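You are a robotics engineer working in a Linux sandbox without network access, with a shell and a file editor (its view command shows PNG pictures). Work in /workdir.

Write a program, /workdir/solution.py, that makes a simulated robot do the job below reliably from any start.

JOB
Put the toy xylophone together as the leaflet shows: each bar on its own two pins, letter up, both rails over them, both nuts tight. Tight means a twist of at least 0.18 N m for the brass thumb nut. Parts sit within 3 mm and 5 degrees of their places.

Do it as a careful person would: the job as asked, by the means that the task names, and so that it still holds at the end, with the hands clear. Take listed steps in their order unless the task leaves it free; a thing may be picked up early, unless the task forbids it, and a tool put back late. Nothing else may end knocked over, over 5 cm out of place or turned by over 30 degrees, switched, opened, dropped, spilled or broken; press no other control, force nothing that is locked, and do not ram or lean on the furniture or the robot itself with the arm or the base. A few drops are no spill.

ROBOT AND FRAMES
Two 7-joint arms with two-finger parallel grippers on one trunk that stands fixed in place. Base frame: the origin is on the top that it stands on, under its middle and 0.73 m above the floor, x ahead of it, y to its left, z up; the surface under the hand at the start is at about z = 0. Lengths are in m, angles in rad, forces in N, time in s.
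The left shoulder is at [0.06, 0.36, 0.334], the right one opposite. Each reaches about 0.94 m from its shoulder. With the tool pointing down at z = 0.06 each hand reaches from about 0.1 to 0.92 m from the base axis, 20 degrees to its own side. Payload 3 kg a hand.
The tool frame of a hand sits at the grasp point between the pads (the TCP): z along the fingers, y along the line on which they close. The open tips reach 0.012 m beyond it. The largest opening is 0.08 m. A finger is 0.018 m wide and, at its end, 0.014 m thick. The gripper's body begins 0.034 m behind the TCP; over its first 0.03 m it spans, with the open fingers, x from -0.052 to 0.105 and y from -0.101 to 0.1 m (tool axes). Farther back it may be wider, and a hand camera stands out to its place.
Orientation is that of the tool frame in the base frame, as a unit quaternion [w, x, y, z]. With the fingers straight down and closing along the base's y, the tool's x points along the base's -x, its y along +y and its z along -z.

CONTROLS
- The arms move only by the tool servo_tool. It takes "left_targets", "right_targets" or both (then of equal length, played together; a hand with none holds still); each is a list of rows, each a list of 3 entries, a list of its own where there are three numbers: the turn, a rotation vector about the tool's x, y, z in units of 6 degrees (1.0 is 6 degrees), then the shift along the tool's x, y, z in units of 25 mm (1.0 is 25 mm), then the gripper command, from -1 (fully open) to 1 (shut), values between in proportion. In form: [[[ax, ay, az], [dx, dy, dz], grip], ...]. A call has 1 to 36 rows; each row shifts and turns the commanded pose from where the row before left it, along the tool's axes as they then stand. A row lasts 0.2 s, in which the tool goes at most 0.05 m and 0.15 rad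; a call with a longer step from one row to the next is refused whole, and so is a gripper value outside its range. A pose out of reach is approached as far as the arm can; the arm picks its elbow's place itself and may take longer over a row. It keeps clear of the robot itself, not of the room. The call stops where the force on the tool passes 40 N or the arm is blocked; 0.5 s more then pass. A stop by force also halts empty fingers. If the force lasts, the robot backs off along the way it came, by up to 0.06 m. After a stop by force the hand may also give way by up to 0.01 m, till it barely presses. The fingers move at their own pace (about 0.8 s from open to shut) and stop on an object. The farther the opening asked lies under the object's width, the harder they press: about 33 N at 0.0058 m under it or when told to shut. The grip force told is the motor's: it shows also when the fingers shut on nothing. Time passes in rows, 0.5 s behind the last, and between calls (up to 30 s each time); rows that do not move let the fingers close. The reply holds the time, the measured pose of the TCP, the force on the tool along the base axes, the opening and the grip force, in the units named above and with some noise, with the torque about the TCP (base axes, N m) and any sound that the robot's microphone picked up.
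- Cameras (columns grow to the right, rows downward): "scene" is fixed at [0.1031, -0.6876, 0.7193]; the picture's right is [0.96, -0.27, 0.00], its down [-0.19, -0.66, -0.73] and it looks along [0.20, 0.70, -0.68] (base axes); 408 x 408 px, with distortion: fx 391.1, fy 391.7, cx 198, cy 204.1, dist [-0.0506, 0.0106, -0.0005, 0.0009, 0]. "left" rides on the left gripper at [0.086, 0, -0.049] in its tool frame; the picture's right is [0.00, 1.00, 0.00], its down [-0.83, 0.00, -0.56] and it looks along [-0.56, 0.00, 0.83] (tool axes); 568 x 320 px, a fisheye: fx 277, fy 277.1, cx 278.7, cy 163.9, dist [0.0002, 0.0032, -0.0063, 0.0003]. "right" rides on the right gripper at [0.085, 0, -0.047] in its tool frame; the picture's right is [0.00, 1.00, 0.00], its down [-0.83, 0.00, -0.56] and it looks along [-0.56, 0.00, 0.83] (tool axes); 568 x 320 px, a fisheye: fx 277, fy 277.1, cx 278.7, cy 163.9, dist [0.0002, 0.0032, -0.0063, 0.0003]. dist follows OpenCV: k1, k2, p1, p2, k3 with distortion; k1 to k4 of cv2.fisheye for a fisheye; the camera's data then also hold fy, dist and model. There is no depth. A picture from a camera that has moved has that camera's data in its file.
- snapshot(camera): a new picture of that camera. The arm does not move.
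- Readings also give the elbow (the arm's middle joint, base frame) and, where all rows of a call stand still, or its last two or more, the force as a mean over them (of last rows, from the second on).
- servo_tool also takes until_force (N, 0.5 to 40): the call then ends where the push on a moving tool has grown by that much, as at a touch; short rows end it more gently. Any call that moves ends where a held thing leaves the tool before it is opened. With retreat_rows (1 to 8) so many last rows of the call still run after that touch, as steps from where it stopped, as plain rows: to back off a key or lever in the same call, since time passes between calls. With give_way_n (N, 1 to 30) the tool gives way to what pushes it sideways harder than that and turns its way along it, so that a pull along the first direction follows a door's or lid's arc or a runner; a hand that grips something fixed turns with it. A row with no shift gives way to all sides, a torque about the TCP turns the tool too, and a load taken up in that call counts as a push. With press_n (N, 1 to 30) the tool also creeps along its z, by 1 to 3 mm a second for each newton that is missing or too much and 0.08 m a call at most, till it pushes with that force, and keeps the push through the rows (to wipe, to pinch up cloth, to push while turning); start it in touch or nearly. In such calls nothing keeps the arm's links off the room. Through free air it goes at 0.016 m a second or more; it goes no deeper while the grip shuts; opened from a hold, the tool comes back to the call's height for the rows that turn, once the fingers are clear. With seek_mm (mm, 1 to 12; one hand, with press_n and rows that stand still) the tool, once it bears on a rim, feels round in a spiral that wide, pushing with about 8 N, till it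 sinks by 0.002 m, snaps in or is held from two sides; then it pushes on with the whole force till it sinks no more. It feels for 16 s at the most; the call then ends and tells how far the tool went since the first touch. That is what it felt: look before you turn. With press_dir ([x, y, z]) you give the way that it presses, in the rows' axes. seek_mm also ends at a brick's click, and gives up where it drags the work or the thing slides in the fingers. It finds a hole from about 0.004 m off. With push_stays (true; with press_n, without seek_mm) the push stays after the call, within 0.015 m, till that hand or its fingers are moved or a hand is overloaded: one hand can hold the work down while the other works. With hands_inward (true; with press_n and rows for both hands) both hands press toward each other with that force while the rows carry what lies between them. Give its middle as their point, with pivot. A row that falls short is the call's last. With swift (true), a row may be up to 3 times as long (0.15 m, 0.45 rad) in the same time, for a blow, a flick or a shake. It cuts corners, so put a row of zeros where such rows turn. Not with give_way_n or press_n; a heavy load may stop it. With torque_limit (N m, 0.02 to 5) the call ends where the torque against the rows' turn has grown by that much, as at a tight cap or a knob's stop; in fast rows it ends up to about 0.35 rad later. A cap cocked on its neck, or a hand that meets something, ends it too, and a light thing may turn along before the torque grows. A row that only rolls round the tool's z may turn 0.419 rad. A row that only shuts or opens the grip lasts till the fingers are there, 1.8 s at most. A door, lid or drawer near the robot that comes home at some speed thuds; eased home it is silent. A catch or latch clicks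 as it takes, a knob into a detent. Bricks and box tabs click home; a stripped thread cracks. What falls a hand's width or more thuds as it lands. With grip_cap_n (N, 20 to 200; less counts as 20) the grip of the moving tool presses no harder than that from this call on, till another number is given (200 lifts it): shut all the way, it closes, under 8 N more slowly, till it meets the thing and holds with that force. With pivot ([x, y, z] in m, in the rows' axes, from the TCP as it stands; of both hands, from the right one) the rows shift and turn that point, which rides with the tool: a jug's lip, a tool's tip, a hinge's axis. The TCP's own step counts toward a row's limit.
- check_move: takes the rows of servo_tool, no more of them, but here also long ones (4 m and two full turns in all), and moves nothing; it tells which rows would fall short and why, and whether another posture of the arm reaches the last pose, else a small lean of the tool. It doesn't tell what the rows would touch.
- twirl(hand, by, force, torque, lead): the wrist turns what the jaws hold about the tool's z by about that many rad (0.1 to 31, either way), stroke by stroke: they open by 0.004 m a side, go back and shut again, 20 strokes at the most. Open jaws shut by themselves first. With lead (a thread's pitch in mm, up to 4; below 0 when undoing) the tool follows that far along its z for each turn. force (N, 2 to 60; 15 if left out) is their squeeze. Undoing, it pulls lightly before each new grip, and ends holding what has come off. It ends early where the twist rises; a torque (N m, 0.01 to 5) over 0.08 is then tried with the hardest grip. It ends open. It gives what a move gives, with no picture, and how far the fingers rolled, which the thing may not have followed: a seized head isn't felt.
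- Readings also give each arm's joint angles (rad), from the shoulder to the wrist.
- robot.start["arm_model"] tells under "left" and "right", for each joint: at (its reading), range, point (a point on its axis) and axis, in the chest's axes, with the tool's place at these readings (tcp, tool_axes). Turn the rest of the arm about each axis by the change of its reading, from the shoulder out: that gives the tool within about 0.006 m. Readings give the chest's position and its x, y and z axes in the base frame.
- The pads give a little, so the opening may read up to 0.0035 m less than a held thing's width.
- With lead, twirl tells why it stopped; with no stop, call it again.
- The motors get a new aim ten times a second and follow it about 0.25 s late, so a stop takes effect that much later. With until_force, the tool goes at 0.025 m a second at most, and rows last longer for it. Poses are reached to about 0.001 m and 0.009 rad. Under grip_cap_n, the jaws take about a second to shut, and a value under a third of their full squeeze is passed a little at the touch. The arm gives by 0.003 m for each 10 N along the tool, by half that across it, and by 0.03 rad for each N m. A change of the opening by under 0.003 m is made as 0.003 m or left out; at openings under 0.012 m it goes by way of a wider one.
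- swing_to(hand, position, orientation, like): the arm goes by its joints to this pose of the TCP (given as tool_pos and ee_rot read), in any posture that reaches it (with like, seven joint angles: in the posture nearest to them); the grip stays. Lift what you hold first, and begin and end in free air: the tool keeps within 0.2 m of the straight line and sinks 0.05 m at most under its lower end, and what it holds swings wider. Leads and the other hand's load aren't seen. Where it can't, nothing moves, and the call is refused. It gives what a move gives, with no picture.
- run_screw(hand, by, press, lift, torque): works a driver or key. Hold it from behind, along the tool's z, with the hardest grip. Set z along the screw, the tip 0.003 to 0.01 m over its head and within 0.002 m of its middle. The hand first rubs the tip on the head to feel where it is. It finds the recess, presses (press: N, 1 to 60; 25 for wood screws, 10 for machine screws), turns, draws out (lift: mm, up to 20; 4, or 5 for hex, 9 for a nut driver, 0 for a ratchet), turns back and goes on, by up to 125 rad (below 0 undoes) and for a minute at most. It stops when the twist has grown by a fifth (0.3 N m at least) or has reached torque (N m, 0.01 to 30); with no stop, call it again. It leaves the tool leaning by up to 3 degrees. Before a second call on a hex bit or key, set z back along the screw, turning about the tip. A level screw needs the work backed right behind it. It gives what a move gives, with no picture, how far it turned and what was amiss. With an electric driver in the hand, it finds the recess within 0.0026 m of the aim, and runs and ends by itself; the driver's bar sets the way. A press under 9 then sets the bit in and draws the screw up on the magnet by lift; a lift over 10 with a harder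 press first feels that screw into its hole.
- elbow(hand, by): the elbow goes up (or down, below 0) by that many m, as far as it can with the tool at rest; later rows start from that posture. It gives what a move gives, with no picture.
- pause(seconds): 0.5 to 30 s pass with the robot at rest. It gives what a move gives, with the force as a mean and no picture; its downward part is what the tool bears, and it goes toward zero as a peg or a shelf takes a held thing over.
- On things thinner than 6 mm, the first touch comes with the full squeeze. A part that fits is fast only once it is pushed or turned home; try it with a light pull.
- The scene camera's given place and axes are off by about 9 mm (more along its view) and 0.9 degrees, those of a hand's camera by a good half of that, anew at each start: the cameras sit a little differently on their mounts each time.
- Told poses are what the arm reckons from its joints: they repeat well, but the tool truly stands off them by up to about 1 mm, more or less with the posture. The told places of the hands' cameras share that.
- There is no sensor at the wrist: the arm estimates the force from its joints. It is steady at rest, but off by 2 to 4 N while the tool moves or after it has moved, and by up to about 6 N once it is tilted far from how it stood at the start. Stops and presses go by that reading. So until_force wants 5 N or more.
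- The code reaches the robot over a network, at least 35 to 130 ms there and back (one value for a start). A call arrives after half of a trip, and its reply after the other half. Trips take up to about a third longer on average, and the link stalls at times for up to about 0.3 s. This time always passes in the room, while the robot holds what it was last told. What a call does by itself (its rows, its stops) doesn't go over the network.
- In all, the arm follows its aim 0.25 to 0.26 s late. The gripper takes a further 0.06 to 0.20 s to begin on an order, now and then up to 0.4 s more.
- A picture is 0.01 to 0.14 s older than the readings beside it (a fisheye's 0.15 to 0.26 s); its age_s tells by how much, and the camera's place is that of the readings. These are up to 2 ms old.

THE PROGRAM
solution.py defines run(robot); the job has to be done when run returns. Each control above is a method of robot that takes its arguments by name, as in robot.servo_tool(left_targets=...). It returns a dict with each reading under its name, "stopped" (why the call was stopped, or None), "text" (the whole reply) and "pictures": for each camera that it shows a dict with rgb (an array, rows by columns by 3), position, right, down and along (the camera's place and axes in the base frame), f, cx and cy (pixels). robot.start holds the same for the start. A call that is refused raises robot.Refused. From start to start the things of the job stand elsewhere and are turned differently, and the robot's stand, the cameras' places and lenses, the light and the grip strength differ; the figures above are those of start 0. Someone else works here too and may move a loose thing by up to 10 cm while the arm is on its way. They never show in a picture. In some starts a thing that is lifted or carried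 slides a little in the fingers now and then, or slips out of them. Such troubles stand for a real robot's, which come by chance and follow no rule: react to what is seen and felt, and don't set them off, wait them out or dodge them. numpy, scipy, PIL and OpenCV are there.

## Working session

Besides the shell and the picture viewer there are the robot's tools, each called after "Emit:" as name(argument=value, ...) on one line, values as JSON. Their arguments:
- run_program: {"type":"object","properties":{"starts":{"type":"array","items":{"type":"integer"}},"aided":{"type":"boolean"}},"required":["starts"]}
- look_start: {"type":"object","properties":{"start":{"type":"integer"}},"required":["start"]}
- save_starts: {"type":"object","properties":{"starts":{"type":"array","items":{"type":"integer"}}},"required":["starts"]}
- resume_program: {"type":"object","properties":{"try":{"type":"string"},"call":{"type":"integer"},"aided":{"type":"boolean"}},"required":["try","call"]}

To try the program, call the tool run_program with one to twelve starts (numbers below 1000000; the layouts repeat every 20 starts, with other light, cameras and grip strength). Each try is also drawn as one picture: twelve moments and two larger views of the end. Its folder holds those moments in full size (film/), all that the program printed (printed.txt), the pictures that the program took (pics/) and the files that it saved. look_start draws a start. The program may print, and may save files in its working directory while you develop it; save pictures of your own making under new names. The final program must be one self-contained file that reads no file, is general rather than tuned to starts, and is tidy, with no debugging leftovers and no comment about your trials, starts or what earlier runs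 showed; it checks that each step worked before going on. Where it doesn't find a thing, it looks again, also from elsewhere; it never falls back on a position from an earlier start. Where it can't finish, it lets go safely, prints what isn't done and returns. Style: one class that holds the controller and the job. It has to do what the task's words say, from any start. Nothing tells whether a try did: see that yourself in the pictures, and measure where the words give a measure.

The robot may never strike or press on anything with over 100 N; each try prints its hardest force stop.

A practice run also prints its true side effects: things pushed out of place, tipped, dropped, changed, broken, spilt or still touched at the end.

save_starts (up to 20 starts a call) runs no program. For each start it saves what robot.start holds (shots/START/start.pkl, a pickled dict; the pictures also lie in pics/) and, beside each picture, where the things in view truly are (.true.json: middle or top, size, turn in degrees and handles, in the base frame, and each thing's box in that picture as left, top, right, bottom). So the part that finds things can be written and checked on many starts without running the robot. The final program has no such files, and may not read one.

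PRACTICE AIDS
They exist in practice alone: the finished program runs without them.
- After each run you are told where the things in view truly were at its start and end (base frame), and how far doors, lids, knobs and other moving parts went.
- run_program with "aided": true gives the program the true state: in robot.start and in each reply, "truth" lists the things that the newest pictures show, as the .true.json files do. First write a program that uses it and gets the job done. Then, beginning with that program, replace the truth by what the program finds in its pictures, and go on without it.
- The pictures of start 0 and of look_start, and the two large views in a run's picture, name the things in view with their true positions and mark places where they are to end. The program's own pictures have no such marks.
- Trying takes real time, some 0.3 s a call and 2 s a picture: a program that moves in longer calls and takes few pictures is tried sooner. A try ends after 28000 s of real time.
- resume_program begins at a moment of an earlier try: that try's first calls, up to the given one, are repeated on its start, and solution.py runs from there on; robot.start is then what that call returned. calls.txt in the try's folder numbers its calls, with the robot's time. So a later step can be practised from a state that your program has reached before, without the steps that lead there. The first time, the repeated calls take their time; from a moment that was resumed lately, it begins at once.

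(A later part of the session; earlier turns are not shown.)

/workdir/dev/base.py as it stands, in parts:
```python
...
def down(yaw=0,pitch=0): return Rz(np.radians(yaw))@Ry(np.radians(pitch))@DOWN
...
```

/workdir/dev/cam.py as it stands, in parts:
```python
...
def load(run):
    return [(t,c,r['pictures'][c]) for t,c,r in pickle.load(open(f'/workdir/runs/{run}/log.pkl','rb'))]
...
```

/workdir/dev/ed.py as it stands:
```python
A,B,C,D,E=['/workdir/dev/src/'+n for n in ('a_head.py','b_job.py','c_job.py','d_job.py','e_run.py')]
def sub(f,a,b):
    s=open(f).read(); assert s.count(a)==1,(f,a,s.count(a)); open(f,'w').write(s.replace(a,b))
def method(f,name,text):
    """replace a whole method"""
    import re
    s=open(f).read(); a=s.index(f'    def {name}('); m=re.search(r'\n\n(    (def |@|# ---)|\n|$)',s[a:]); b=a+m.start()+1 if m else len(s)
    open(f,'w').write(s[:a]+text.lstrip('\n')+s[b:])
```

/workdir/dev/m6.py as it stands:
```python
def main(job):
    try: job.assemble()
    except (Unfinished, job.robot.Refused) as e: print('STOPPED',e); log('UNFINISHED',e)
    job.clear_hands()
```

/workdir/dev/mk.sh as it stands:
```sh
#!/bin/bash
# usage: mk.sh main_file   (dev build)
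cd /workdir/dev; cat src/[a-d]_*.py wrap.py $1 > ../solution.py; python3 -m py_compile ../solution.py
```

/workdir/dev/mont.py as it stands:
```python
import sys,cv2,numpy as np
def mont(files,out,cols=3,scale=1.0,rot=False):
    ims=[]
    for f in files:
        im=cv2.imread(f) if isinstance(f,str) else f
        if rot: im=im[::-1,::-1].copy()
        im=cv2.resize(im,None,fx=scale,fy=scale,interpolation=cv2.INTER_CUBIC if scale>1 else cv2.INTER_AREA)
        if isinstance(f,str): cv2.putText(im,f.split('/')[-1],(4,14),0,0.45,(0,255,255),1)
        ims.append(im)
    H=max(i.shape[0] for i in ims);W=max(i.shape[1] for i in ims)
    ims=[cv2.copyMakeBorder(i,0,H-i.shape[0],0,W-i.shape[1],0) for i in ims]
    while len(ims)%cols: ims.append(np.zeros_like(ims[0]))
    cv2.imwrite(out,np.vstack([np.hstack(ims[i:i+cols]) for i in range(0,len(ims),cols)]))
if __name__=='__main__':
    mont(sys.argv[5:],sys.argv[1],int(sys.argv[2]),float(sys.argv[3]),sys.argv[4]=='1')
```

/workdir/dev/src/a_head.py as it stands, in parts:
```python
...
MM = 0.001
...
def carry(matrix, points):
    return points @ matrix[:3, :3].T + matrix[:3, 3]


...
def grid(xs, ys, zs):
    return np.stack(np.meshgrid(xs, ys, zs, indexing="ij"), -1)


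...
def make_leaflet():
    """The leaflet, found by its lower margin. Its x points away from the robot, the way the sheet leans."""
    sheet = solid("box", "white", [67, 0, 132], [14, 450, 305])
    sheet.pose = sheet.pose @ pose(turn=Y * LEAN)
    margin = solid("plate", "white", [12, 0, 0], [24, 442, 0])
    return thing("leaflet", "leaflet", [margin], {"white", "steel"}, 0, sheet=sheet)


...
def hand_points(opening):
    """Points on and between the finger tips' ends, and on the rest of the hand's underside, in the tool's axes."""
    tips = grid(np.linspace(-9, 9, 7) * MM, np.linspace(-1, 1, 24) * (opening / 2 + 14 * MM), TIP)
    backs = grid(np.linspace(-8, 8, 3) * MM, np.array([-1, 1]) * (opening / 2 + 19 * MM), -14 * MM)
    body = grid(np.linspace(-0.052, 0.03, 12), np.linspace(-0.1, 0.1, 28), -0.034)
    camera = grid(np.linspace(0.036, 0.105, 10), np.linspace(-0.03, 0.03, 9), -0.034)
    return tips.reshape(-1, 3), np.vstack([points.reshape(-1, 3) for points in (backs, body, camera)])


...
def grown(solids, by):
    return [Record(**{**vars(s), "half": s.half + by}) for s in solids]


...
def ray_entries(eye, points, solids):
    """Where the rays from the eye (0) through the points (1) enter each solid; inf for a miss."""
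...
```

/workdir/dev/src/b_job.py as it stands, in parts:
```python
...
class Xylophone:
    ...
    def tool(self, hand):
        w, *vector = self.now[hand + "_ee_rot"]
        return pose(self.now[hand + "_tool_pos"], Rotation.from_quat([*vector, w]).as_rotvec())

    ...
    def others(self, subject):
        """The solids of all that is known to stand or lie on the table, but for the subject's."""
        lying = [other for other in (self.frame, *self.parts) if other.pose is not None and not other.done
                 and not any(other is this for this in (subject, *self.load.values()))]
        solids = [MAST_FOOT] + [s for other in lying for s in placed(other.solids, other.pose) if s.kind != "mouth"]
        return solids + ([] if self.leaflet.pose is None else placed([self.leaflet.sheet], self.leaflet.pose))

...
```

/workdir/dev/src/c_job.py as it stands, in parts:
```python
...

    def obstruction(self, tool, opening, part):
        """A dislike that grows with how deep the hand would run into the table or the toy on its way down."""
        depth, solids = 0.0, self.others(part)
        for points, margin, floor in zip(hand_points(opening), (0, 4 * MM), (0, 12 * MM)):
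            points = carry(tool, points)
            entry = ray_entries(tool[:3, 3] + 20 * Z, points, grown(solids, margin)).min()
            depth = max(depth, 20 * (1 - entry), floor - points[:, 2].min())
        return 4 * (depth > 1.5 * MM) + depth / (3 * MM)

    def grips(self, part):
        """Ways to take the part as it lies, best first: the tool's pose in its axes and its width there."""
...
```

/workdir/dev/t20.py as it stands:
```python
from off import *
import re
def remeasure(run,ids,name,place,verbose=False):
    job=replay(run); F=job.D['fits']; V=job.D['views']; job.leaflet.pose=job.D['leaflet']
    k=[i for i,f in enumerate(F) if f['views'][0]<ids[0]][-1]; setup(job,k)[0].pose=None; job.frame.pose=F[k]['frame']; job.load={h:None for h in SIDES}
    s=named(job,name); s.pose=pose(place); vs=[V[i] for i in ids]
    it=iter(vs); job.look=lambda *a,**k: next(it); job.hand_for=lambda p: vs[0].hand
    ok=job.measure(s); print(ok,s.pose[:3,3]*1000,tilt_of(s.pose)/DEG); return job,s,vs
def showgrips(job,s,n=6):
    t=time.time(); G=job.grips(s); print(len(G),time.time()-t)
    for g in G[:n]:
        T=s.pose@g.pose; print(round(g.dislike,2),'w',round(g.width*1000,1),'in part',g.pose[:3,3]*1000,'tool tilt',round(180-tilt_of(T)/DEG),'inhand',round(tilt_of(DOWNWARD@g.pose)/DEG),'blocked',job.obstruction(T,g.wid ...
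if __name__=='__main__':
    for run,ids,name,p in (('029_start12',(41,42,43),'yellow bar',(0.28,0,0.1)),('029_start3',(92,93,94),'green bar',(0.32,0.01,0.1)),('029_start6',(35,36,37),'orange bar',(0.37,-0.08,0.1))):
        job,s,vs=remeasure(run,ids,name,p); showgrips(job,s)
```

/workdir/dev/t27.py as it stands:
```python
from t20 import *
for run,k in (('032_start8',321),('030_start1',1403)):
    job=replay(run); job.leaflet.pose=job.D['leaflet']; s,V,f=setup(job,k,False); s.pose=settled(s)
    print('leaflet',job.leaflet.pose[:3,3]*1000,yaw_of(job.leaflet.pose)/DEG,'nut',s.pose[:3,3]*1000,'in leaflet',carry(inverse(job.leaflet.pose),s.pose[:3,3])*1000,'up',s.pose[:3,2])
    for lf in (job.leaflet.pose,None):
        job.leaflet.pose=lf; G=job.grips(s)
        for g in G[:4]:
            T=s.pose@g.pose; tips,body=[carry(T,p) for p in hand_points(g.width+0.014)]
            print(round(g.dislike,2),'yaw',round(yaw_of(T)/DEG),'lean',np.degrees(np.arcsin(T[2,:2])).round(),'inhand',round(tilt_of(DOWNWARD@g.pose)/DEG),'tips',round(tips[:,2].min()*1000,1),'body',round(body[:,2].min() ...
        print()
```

```bash
cd /workdir/dev; grep -n "put_on thumb" /workdir/runs/032_start8/out.txt; awk '/>put_on thumb/{c++} c>=2' /workdir/runs/032_start8/out.txt | grep -v "fit#\|TRUTH\|swing" | grep -A14 ">pick" | cut -c1-230 | head -130
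```

```text
586:>put_on thumb nut t=773.0 n=510
768:>put_on thumb nut t=1020.1 n=669
1508:  >put_on thumb nut t=1808.2 n=1127
1696:  >put_on thumb nut t=2051.8 n=1277
  >pick thumb nut t=1044.0 n=683
    >reach_for thumb nut t=1044.0 n=683
       slide True [ 484.6 -275.9  115. ] err [ 0.1 -0.1 -0.1] [0.0, -0.0, 0.0] F [-0.1, -2.0, 0.4] op 0.0227 q [-1.4 -1.   1.7  2.6  1.6  1.1  1.1]
       travel right 0 [ 502.6 -239.7  115.7] q [-1.2 -1.1  1.8  2.5  1.4  0.7 -0.8] risk [0.8] calls 2 cpu 1.2
     slide True [ 491.8 -233.1   51.3] err [-0.3 -0.7 -1.2] [0.11, -0.04, -0.24] F [1.0, -2.1, 1.3] op 0.0387 q [-1.3 -1.1  2.   2.5  1.6  0.6 -0.9]
     STOP servo_tool stopped in row 8 (right hand): the force on the tool changed by as much as was asked; the commanded pose now l
     slide False [ 501.9 -240.8   18.9] err [-2.2  1.9 10. ] [0.03, 0.03, -0.32] F [0.5, -1.7, 3.0] op 0.0385 q [-1.4 -1.2  2.1  2.4  1.7  0.6 -0.9]
     slide True [ 499.7 -238.9  115. ] err [-0.8  1.  -0.3] [-0.03, 0.13, 0.1] F [1.7, -1.7, -1.7] op 0.0387 q [-1.2 -1.1  1.8  2.5  1.4  0.7 -0.8]
  <pick None
  >measure thumb nut t=1065.6 n=693
     travel right 2 [ 479.8 -289.7  148.7] q [-1.4 -0.9  1.5  2.6  1.5  1.1 -2. ] risk [0.1] calls 1 cpu 1.3
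     travel right 8 [ 503.3 -243.   125.3] q [-1.5 -0.7  1.8  2.5  1.   0.8 -0.9] risk [0.6] calls 1 cpu 0.7
     travel right 4 [ 489.6 -271.8  104.6] q [-1.5 -0.9  1.7  2.5  1.6  1.1  1.1] risk [0.7] calls 2 cpu 2.6
  <measure True
  >pick thumb nut t=1082.4 n=703
    >reach_for thumb nut t=1082.4 n=703
       slide True [ 489.6 -272.1  115. ] err [-0.3  0.  -0.7] [-0.01, 0.01, -0.06] F [0.1, -2.2, -0.7] op 0.0387 q [-1.4 -0.9  1.7  2.6  1.5  1.1  1.1]
       travel right 0 [ 502.6 -240.5  115.2] q [-1.2  0.9  1.4  2.5 -1.7  1.1  1.1] risk [0.9] calls 5 cpu 1.6
     slide True [ 496.1 -236.2   52.9] err [-0.9  0.6  0.2] [0.34, -0.05, 0.09] F [1.3, -2.7, 3.5] op 0.0387 q [-1.   1.   1.2  2.5 -1.8  1.1  1.2]
     STOP servo_tool stopped in row 8 (right hand): the force on the tool changed by as much as was asked; the commanded pose now l
     slide False [ 509.3 -243.7   20. ] err [-4.6  2.9 11.6] [-0.15, 0.34, 0.07] F [-1.1, -2.3, 3.1] op 0.0387 q [-1.   1.   1.2  2.5 -1.8  1.   1.2]
     slide True [ 504.7 -240.8  115. ] err [-1.6  0.2  0. ] [0.0, -0.1, 0.13] F [0.1, -1.4, -0.8] op 0.0387 q [-1.2  0.9  1.4  2.5 -1.6  1.1  1.1]
  <pick None
  >measure thumb nut t=1106.7 n=716
     travel right 2 [ 487.7 -293.1  148.6] q [-1.6  1.1  1.5  2.6 -1.3  0.9 -0.2] risk [0.1] calls 1 cpu 1.0
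     travel right 10 [ 462.8 -267.6  148.4] q [-1.6  1.1  1.6  2.7 -1.5  0.9  0.7] risk [0.3] calls 1 cpu 1.2
     travel right 4 [ 496.8 -274.8  104.5] q [-1.5 -0.8  1.8  2.5  1.5  1.   1.1] risk [0.9] calls 4 cpu 2.6
  <measure False
  >locate thumb nut t=1126.7 n=728
--
  >pick thumb nut t=1154.3 n=744
    >reach_for thumb nut t=1154.3 n=744
       slide True [ 487.2 -270.9  115. ] err [-0.1  0.1 -0.6] [-0.0, -0.0, -0.0] F [0.6, -2.2, -1.5] op 0.0387 q [-1.4 -0.9  1.7  2.6  1.5  1.1  1.1]
       travel right 0 [ 503.1 -239.4  115. ] q [-0.7  0.3  0.9  2.5 -1.3  0.5  1. ] risk [0.9] calls 4 cpu 2.1
     slide True [ 494.4 -235.4   52.9] err [-0.9 -0.4 -0.3] [-0.15, -0.19, -0.06] F [0.2, -2.3, 2.0] op 0.0387 q [-0.6  0.5  0.8  2.5 -1.6  0.6  1.3]
     STOP servo_tool stopped in row 8 (right hand): the force on the tool changed by as much as was asked; the commanded pose now l
     slide False [ 505.6 -243.    20.9] err [-3.9  2.9 10.1] [0.13, 0.14, 0.05] F [-1.0, -1.3, 2.1] op 0.0387 q [-0.5  0.6  0.7  2.4 -1.7  0.6  1.3]
     slide True [ 501.7 -240.1  115. ] err [ 1.1 -0.6  0.2] [-0.13, 0.09, -0.03] F [0.3, -2.2, 0.3] op 0.0387 q [-0.7  0.2  0.9  2.5 -1.2  0.5  1. ]
  <pick None
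  >measure thumb nut t=1178.9 n=756
     travel right 2 [ 483.6 -292.6  148.7] q [-1.6  1.   1.5  2.6 -1.2  0.8 -0.3] risk [0.1] calls 2 cpu 1.4
     travel right 8 [ 506.6 -245.2  125. ] q [-1.1  0.6  1.3  2.5 -1.   0.8  0.5] risk [0.7] calls 1 cpu 0.7
     travel right 4 [ 492.9 -273.8  104.3] q [-1.5 -0.9  1.7  2.5  1.5  1.   1.1] risk [0.8] calls 3 cpu 3.3
  <measure True
  >pick thumb nut t=1198.6 n=768
    >reach_for thumb nut t=1198.6 n=768
       slide True [ 492.8 -273.9  115. ] err [ 0.   0.  -0.2] [0.0, 0.0, -0.0] F [-0.2, -1.3, -0.3] op 0.0387 q [-1.5 -0.9  1.7  2.5  1.5  1.   1.1]
       travel right 0 [ 502.5 -239.5  115.3] q [-1.3 -0.7  1.9  2.6  1.1  0.4 -0.6] risk [0.9] calls 3 cpu 2.1
     slide True [ 492.2 -232.8   51.8] err [ 0.3 -0.1 -0.1] [-0.03, -0.09, 0.07] F [0.1, -3.9, 1.1] op 0.0387 q [-1.6 -0.8  2.2  2.5  1.3  0.2 -0.7]
     STOP servo_tool stopped in row 8 (right hand): the force on the tool changed by as much as was asked; the commanded pose now l
     slide False [ 501.6 -240.    19.5] err [-2.6  3.2 10.2] [0.28, 0.31, -0.08] F [-0.4, -0.6, 1.4] op 0.0389 q [-1.7 -0.8  2.3  2.5  1.3  0.2 -0.8]
     slide True [ 499.  -236.8  115. ] err [-1.4 -0.5 -0.8] [-0.13, 0.1, -0.03] F [1.4, -1.9, -0.7] op 0.0387 q [-1.3 -0.7  1.9  2.6  1.1  0.4 -0.6]
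  <pick None
  >measure thumb nut t=1221.3 n=779
     travel right 2 [ 479.6 -290.   148.9] q [-1.4 -0.9  1.5  2.6  1.4  1.1 -2. ] risk [0.1] calls 2 cpu 1.3
     travel right 8 [ 502.6 -242.   125.3] q [-1.4 -1.2  1.7  2.4  1.4  1.2 -1. ] risk [0.7] calls 1 cpu 0.6
     travel right 4 [ 489.  -271.   104.4] q [-1.4 -1.   1.7  2.6  1.6  1.2  1.1] risk [0.7] calls 2 cpu 2.5
  <measure True
  >pick thumb nut t=1239.0 n=790
    >reach_for thumb nut t=1239.0 n=790
       slide True [ 489.  -271.3  115. ] err [-0.3 -0.3  0.1] [-0.15, 0.06, -0.16] F [0.2, -2.9, -0.1] op 0.0387 q [-1.4 -1.1  1.7  2.6  1.6  1.2  1.1]
       travel right 0 [ 501.9 -239.6  114.7] q [-1.7 -0.3  2.1  2.7 -0.3  0.1  0.3] risk [0.9] calls 4 cpu 2.1
     slide True [ 493.4 -234.    51.5] err [-0.  -0.2  0.4] [0.1, 0.02, -0.01] F [0.4, -3.6, 1.9] op 0.0387 q [-2.  -0.5  2.4  2.6 -0.2 -0.   0.3]
     STOP servo_tool stopped in row 8 (right hand): the force on the tool changed by as much as was asked; the commanded pose now l
     slide False [ 505.7 -241.7   19.4] err [-3.8  2.  11.1] [-0.1, 0.16, 0.07] F [-1.1, -2.6, 2.1] op 0.0387 q [-2.1 -0.6  2.5  2.6 -0.2 -0.1  0.3]
     slide True [ 501.9 -239.7  115. ] err [-0.8  0.3  0.7] [-0.13, -0.0, 0.1] F [-1.0, -2.6, -0.2] op 0.0387 q [-1.7 -0.3  2.   2.7 -0.2  0.1  0.3]
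  <pick None
  >measure thumb nut t=1262.4 n=802
     travel right 2 [ 484.2 -291.2  148.9] q [-1.4 -0.9  1.6  2.6  1.4  1.1 -2. ] risk [0.1] calls 3 cpu 1.6
     travel right 8 [ 506.8 -243.4  124.5] q [-1.4 -1.2  1.7  2.4  1.4  1.2 -1. ] risk [0.8] calls 1 cpu 0.6
     travel right 4 [ 493.7 -273.   103.9] q [-1.5 -1.   1.7  2.5  1.6  1.2  1.1] risk [0.8] calls 2 cpu 2.4
  <measure True
  >pick thumb nut t=1282.4 n=814
    >reach_for thumb nut t=1282.4 n=814
       slide True [ 493.6 -273.2  115. ] err [-0.3  0.2  0.8] [-0.0, 0.0, 0.0] F [-1.6, -1.6, 0.2] op 0.0387 q [-1.4 -1.   1.7  2.5  1.6  1.2  1.1]
       travel right 0 [ 502.6 -240.   114.7] q [-0.   0.2  0.2  2.6 -1.1  0.3  0.9] risk [0.9] calls 5 cpu 1.4
     slide True [ 493.3 -235.4   52.9] err [ 0.4 -0.1 -0.5] [-0.17, -0.01, -0.08] F [0.1, -2.7, 1.5] op 0.0387 q [ 0.1  0.3  0.2  2.5 -1.4  0.3  1.2]
     STOP servo_tool stopped in row 8 (right hand): the force on the tool changed by as much as was asked; the commanded pose now l
     slide False [ 505.3 -243.3   20.2] err [-4.9  2.2 10.5] [-0.08, 0.14, 0.03] F [-0.1, -2.1, 2.5] op 0.0387 q [ 0.1  0.4  0.1  2.4 -1.5  0.3  1.3]
     slide True [ 500.4 -241.1  115. ] err [ 0.3 -1.3 -0.3] [0.09, -0.46, -0.05] F [-0.5, -1.5, -1.7] op 0.0387 q [-0.   0.2  0.2  2.6 -1.1  0.3  0.9]
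  <pick None
  >measure thumb nut t=1307.1 n=827
     travel right 2 [ 483.8 -292.9  148.8] q [-1.6  1.1  1.5  2.6 -1.3  0.8 -0.2] risk [0.1] calls 3 cpu 1.6
     travel right 8 [ 506.5 -244.9  125.2] q [-1.1  0.7  1.3  2.5 -1.   0.8  0.5] risk [0.7] calls 1 cpu 0.6
     travel right 4 [ 493.  -274.6  104.2] q [-1.5 -0.9  1.7  2.5  1.6  1.   1.1] risk [0.8] calls 3 cpu 3.2
  <measure False
  >locate thumb nut t=1329.1 n=840
--
  >pick thumb nut t=1359.1 n=856
    >reach_for thumb nut t=1359.1 n=856
       slide True [ 489.9 -270.8  115. ] err [-0.4 -0.2  0.1] [0.0, 0.0, 0.0] F [-0.5, -2.9, -0.4] op 0.0387 q [-1.4 -1.   1.7  2.6  1.6  1.2  1.1]
       travel right 0 [ 502.4 -240.1  115.5] q [ 2.  -1.  -1.7  2.5 -1.7  1.2  1.1] risk [0.8] calls 7 cpu 1.8
  <pick None
  >measure thumb nut t=1380.0 n=866
     travel right 2 [ 479.9 -289.3  149.1] q [ 1.5 -1.1 -1.6  2.6 -1.3  0.9 -0.2] risk [0.1] calls 1 cpu 1.2
     travel right 8 [ 503.5 -241.7  125. ] q [ 1.9 -1.  -1.7  2.4 -1.2  1.   0.6] risk [0.6] calls 1 cpu 0.6
     travel right 4 [ 489.9 -271.1  104.7] q [ 1.6  0.8 -1.4  2.6  1.5  1.   1.1] risk [0.7] calls 4 cpu 2.6
  <measure False
  >locate thumb nut t=1399.3 n=878
     slide True [ 489.9 -271.3  115. ] err [-0.1 -0.2 -0.8] [-0.0, 0.0, 0.0] F [0.1, -1.9, 1.1] op 0.0387 q [ 1.7  0.8 -1.4  2.6  1.5  1.   1.1]
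     travel right 0 [ 512.2 -242.3  264.8] q [ 1.6  0.9 -1.7  2.1  0.8  1.7 -0.4] risk [0.] calls 3 cpu 0.8
    >measure thumb nut t=1411.3 n=883
       travel right 2 [ 480.2 -291.3  148.6] q [ 1.8  1.  -1.6  2.6  1.5  1.2 -2. ] risk [0.1] calls 2 cpu 1.3
--
  >pick thumb nut t=1428.8 n=893
    >reach_for thumb nut t=1428.8 n=893
       slide True [ 489.6 -273.5  115. ] err [-0.3 -0.3  0.2] [0.0, -0.0, 0.0] F [-0.7, -0.3, 0.0] op 0.0387 q [ 1.7  1.  -1.5  2.6  1.6  1.2  1.1]
       travel right 0 [ 504.  -243.4  115.6] q [ 1.8  1.  -1.4  2.5  1.5  1.  -1.4] risk [0.7] calls 3 cpu 1.9
     slide True [ 499.1 -246.3   53. ] err [-0.  -0.3 -1. ] [0.03, -0.33, 0.47] F [1.3, -1.8, 3.2] op 0.0387 q [ 1.7  1.1 -1.2  2.5  1.7  1.  -1.5]
     STOP servo_tool stopped in row 9 (right hand): the force on the tool changed by as much as was asked; the commanded pose now l
     slide False [ 504.2 -242.4   18.9] err [0.6 0.4 1. ] [0.14, 0.06, 0.1] F [-0.6, -2.1, 3.3] op 0.0387 q [ 1.6  1.1 -1.1  2.4  1.8  0.9 -1.5]
     slide True [ 504.7 -241.9  115. ] err [-0.5  0.6  0. ] [-0.0, -0.0, -0.0] F [1.2, -2.2, -1.9] op 0.0248 q [ 1.8  1.  -1.4  2.5  1.5  1.  -1.4]
  <pick right
  >set_down right t=1454.8 n=907
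     travel right 0 [342.4 -59.4 224.9] q [ 2.4  0.6 -1.8  2.4  0.8  1.4  0.1] risk [0.1] calls 9 cpu 2.5
    >lower right  t=1466.3 n=918
       travel right 15 [ 393.  -119.1  115.7] q [ 2.2  0.9 -1.5  2.6  1.3  1.  -2.9] risk [0.9] calls 4 cpu 5.3
       slide True [ 393.  -119.    37.2] err [-0.   0.1  0.5] [0.01, 0.06, -0.16] F [0.0, -0.6, 0.4] op 0.0248 q [ 2.   0.9 -1.2  2.5  1.4  0.9 -3. ]
       slide True [ 393.  -119.    21.2] err [ 0.3  0.2 -0.4] [0.01, 0.06, -0.16] F [0.5, -2.2, 1.6] op 0.0248 q [ 2.   0.9 -1.1  2.5  1.5  0.9 -3. ]
--
  >pick thumb nut t=1511.6 n=945
    >reach_for thumb nut t=1511.6 n=945
       travel right 0 [ 394.  -125.   115.6] q [ 2.3  1.  -1.4  2.7  1.6  0.8 -3.1] risk [0.2] calls 3 cpu 0.9
     slide True [ 387.4 -127.4   54.9] err [ 0.1 -0.1 -0.2] [0.03, 0.13, -0.21] F [0.2, -2.4, 2.6] op 0.0389 q [ 2.2  0.9 -1.2  2.6  1.7  0.6 -3.2]
     slide True [ 394.9 -124.9   20.5] err [-0.1  0.2  0. ] [-0.07, -0.03, -0.27] F [-0.3, -1.5, 1.9] op 0.0389 q [ 2.   0.9 -1.   2.6  1.8  0.6 -3.3]
     slide True [ 394.8 -124.8  115. ] err [-0.7  0.3  0.1] [-0.15, -0.09, 0.1] F [-0.1, -2.1, -0.6] op 0.0254 q [ 2.3  0.7 -1.4  2.7  1.4  0.6 -3. ]
  <pick right
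  >set_down right t=1538.5 n=959
     travel right 0 [342.8 -59.1 225.1] q [ 2.3  1.  -1.7  2.4  1.   1.6 -0. ] risk [0.] calls 4 cpu 1.5
    >lower right  t=1548.3 n=965
```

View /workdir/runs/032_start8/film/08_1126s.png

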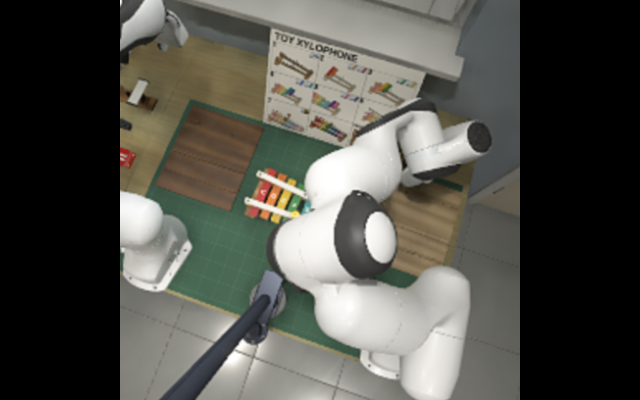

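```bash
cd /workdir/dev; python3 - <<'E'
import json,glob,numpy as np
for s in range(20):
    seen=[];lf=None;boards=[]
    for f in sorted(glob.glob(f'/workdir/shots/{s}/pics/*.true.json')):
        t=json.load(open(f)); t=t.get('things',t) if isinstance(t,dict) else t
        for x in t:
            if 'nut' in x['name'] and x['centre'] not in [c for c,_ in seen]: seen.append((x['centre'],x['tilt']))
            if 'leaflet' in x['name']: lf=x
            if 'frame' in x['name']: fr=x
    print(s,'leaflet',lf and (lf['centre'][:2],lf['yaw'],round(lf['centre'][0]-0.0965,3)),'frame',fr['centre'][:2],fr['yaw'],'nuts',seen)
E
```

```text
0 leaflet ([0.615, 0.043], -89.0, 0.518) frame [0.266, 0.02] 6.0 nuts [([0.453, 0.306, 0.017], 0), ([0.496, -0.284, 0.009], 0)]
1 leaflet ([0.573, -0.001], -91.0, 0.476) frame [0.264, 0.009] -88.0 nuts [([0.405, 0.32, 0.017], 0), ([0.348, -0.301, 0.017], 0)]
2 leaflet ([0.615, 0.045], -88.0, 0.518) frame [0.283, 0.027] -90.0 nuts [([0.474, 0.254, 0.017], 0), ([0.409, -0.36, 0.017], 0)]
3 leaflet ([0.603, -0.061], -91.0, 0.506) frame [0.308, 0.008] -104.0 nuts [([0.438, 0.335, 0.017], 0), ([0.399, -0.287, 0.017], 0)]
4 leaflet ([0.608, -0.048], -88.0, 0.511) frame [0.352, 0.027] -90.0 nuts [([0.451, 0.298, 0.017], 0), ([0.402, -0.236, 0.017], 0)]
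5 leaflet ([0.602, 0.01], -90.0, 0.505) frame [0.296, 0.012] -94.0 nuts [([0.5, 0.326, 0.011], 44), ([0.409, -0.346, 0.017], 0)]
6 leaflet ([0.604, 0.015], -90.0, 0.507) frame [0.356, 0.013] 100.0 nuts [([0.5, 0.259, 0.011], 46), ([0.464, -0.287, 0.017], 0)]
7 leaflet ([0.614, 0.052], -89.0, 0.517) frame [0.273, 0.063] -85.0 nuts [([0.507, 0.328, 0.013], 90), ([0.408, -0.321, 0.017], 0)]
8 leaflet ([0.604, 0.001], -90.0, 0.507) frame [0.275, 0.002] -93.0 nuts [([0.479, 0.311, 0.017], 0), ([0.504, -0.244, 0.011], 45)]
9 leaflet ([0.615, 0.034], -88.0, 0.518) frame [0.28, 0.009] -91.0 nuts [([0.467, 0.365, 0.017], 0), ([0.381, -0.272, 0.017], 0)]
10 leaflet ([0.624, 0.021], -89.0, 0.527) frame [0.357, 0.009] -91.0 nuts [([0.483, 0.383, 0.017], 0), ([0.433, -0.221, 0.017], 0)]
11 leaflet ([0.608, 0.008], -91.0, 0.511) frame [0.224, -0.041] 180.0 nuts [([0.468, 0.261, 0.017], 0), ([0.423, -0.195, 0.017], 0)]
12 leaflet ([0.556, -0.038], -89.0, 0.46) frame [0.26, -0.039] -89.0 nuts [([0.431, 0.303, 0.017], 0), ([0.373, -0.25, 0.017], 0)]
13 leaflet ([0.61, 0.034], -91.0, 0.513) frame [0.353, 0.013] -81.0 nuts [([0.458, 0.322, 0.017], 0), ([0.499, -0.228, 0.009], 0)]
14 leaflet ([0.62, 0.006], -90.0, 0.523) frame [0.32, -0.016] 97.0 nuts [([0.4, 0.238, 0.017], 0), ([0.442, -0.342, 0.017], 0)]
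15 leaflet ([0.611, 0.034], -89.0, 0.514) frame [0.325, 0.026] 8.0 nuts [([0.474, 0.182, 0.013], 90), ([0.405, -0.188, 0.017], 0)]
16 leaflet ([0.62, -0.006], -90.0, 0.523) frame [0.295, 0.009] -170.0 nuts [([0.483, 0.279, 0.017], 0), ([0.432, -0.254, 0.017], 0)]
17 leaflet ([0.621, -0.012], -88.0, 0.524) frame [0.372, 0.008] 75.0 nuts [([0.48, 0.356, 0.017], 0), ([0.473, -0.301, 0.017], 0)]
18 leaflet ([0.618, -0.025], -92.0, 0.521) frame [0.289, 0.011] -78.0 nuts [([0.47, 0.211, 0.017], 0), ([0.435, -0.34, 0.017], 0)]
19 leaflet ([0.617, -0.013], -88.0, 0.52) frame [0.283, 0.006] -88.0 nuts [([0.419, 0.359, 0.017], 0), ([0.458, -0.214, 0.017], 0)]
```

```bash
cd /workdir/dev; grep -l ">turn_over" /workdir/runs/*/out.txt; python3 - <<'E'
import cv2,glob
ims=[cv2.imread(f'/workdir/shots/{s}/pics/000_scene.png') for s in (0,3,5,8)]
from mont import mont
mont([cv2.resize(i,None,fx=1.6,fy=1.6,interpolation=cv2.INTER_CUBIC) for i in ims],'/tmp/a.png',2,1)
E
```

```text
/workdir/runs/029_start1/out.txt
/workdir/runs/029_start3/out.txt
/workdir/runs/029_start6/out.txt
/workdir/runs/030_start1/out.txt
/workdir/runs/030_start12/out.txt
/workdir/runs/030_start3/out.txt
/workdir/runs/030_start6/out.txt
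```

View /tmp/a.png

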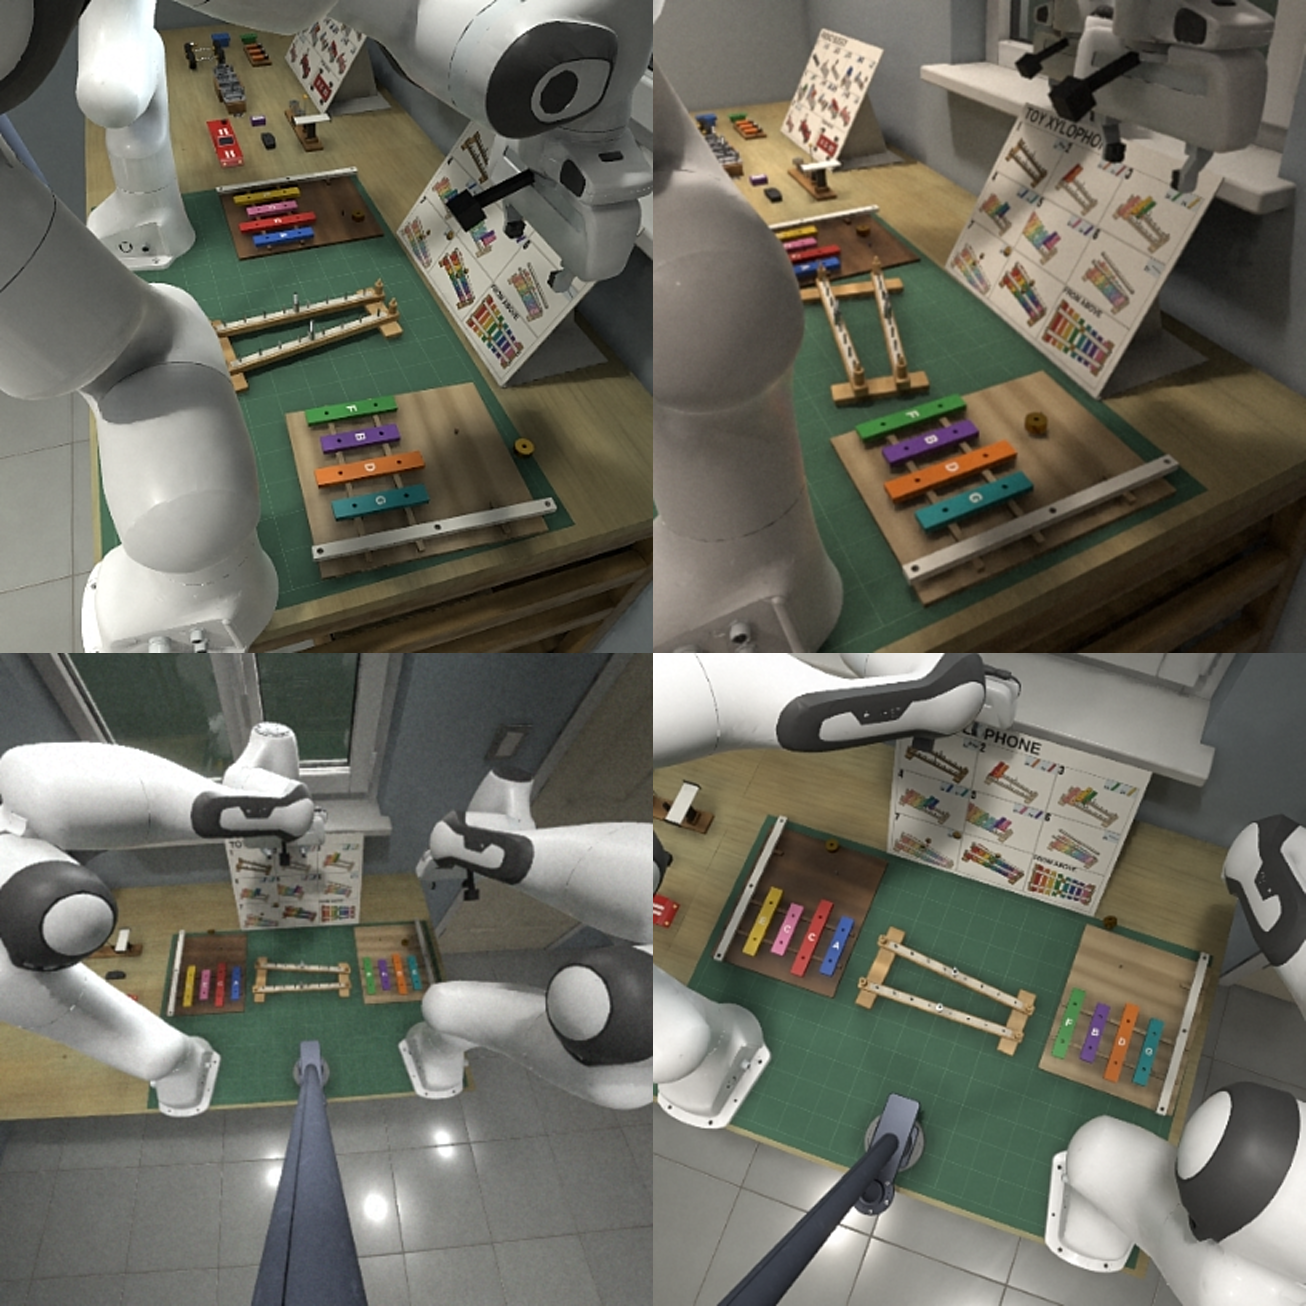

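```bash
cd /workdir/dev; python3 - <<'E'
from ed import *
sub(A,'''    body = grid(np.linspace(-0.052, 0.03, 12), np.linspace(-0.1, 0.1, 28), -0.034)
    camera = grid(np.linspace(0.036, 0.105, 10), np.linspace(-0.03, 0.03, 9), -0.034)
''','''    body = grid(np.linspace(-0.03, 0.03, 9), np.linspace(-0.1, 0.1, 28), -0.034)
    camera = grid(np.linspace(-0.052, 0.105, 22), np.linspace(-0.025, 0.025, 8), -0.034)
''')
sub(A,'[14, 450, 305]','[14, 430, 305]')
method(C,'obstruction','''
    def obstruction(self, tool, opening, part):
        """A dislike that grows with how deep the hand would run into the table or the toy on its way down."""
        depths, solids = [], self.others(part)
        for points, margin, floor in zip(hand_points(opening), (0, 4 * MM), (0, 12 * MM)):
            points = carry(tool, points)
            entry = ray_entries(tool[:3, 3] + 20 * Z, points, grown(solids, margin)).min()
            depths += [max(0, 20 * (1 - entry)), 2 * max(0, floor - points[:, 2].min())]
        return 4 * (max(depths) > 1.5 * MM) + sum(depths) / (3 * MM)
''')
E
python3 t27.py
```

```text
leaflet [507.5  -0.    0. ] 0.0 nut [ 502.93 -242.85    9.86] in leaflet [  -4.57 -242.85    9.86] up [0.58 0.4  0.71]
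13.37 yaw -146 lean [-10.   0.] inhand 55 tips 6.0 body 32 obst 12.24788597267053
13.45 yaw -139 lean [-11.   8.] inhand 55 tips 1.1 body 26 obst 12.164165722783038
13.78 yaw -153 lean [-11.  -8.] inhand 55 tips 1.1 body 26 obst 12.492832438188694
16.75 yaw -132 lean [-12.  17.] inhand 55 tips -3.7 body 16 obst 14.722045910878505

0.53 yaw -146 lean [25.  0.] inhand 20 tips 4.1 body 28 obst 0.0
0.54 yaw -146 lean [20.  0.] inhand 25 tips 4.7 body 29 obst 0.0
0.61 yaw 34 lean [-10.  -0.] inhand 35 tips 6.0 body 32 obst 0.0
0.62 yaw -146 lean [15.  0.] inhand 30 tips 5.3 body 31 obst 0.0

leaflet [475.  -22.5   0. ] 0.0 nut [381.39 -24.45  13.36] in leaflet [-93.61  -1.95  13.36] up [-0.87  0.5  -0.  ]
1.81 yaw -29 lean [ 5. 12.] inhand 85 tips 1.2 body 26 obst 0.0
1.83 yaw -28 lean [10. 12.] inhand 80 tips 0.5 body 25 obst 0.0
1.88 yaw -30 lean [ 0. 12.] inhand 90 tips 2.0 body 26 obst 0.0
1.98 yaw 148 lean [ 10. -12.] inhand 100 tips 0.5 body 25 obst 0.0

1.81 yaw -29 lean [ 5. 12.] inhand 85 tips 1.2 body 26 obst 0.0
1.83 yaw -28 lean [10. 12.] inhand 80 tips 0.5 body 25 obst 0.0
1.88 yaw -30 lean [ 0. 12.] inhand 90 tips 2.0 body 26 obst 0.0
1.95 yaw -30 lean [-10.  -0.] inhand 100 tips 7.3 body 33 obst 0.0
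```

```bash
cd /workdir/dev; cp -r src src_v7; ./mk.sh m6.py
```

```text
(no output)
```

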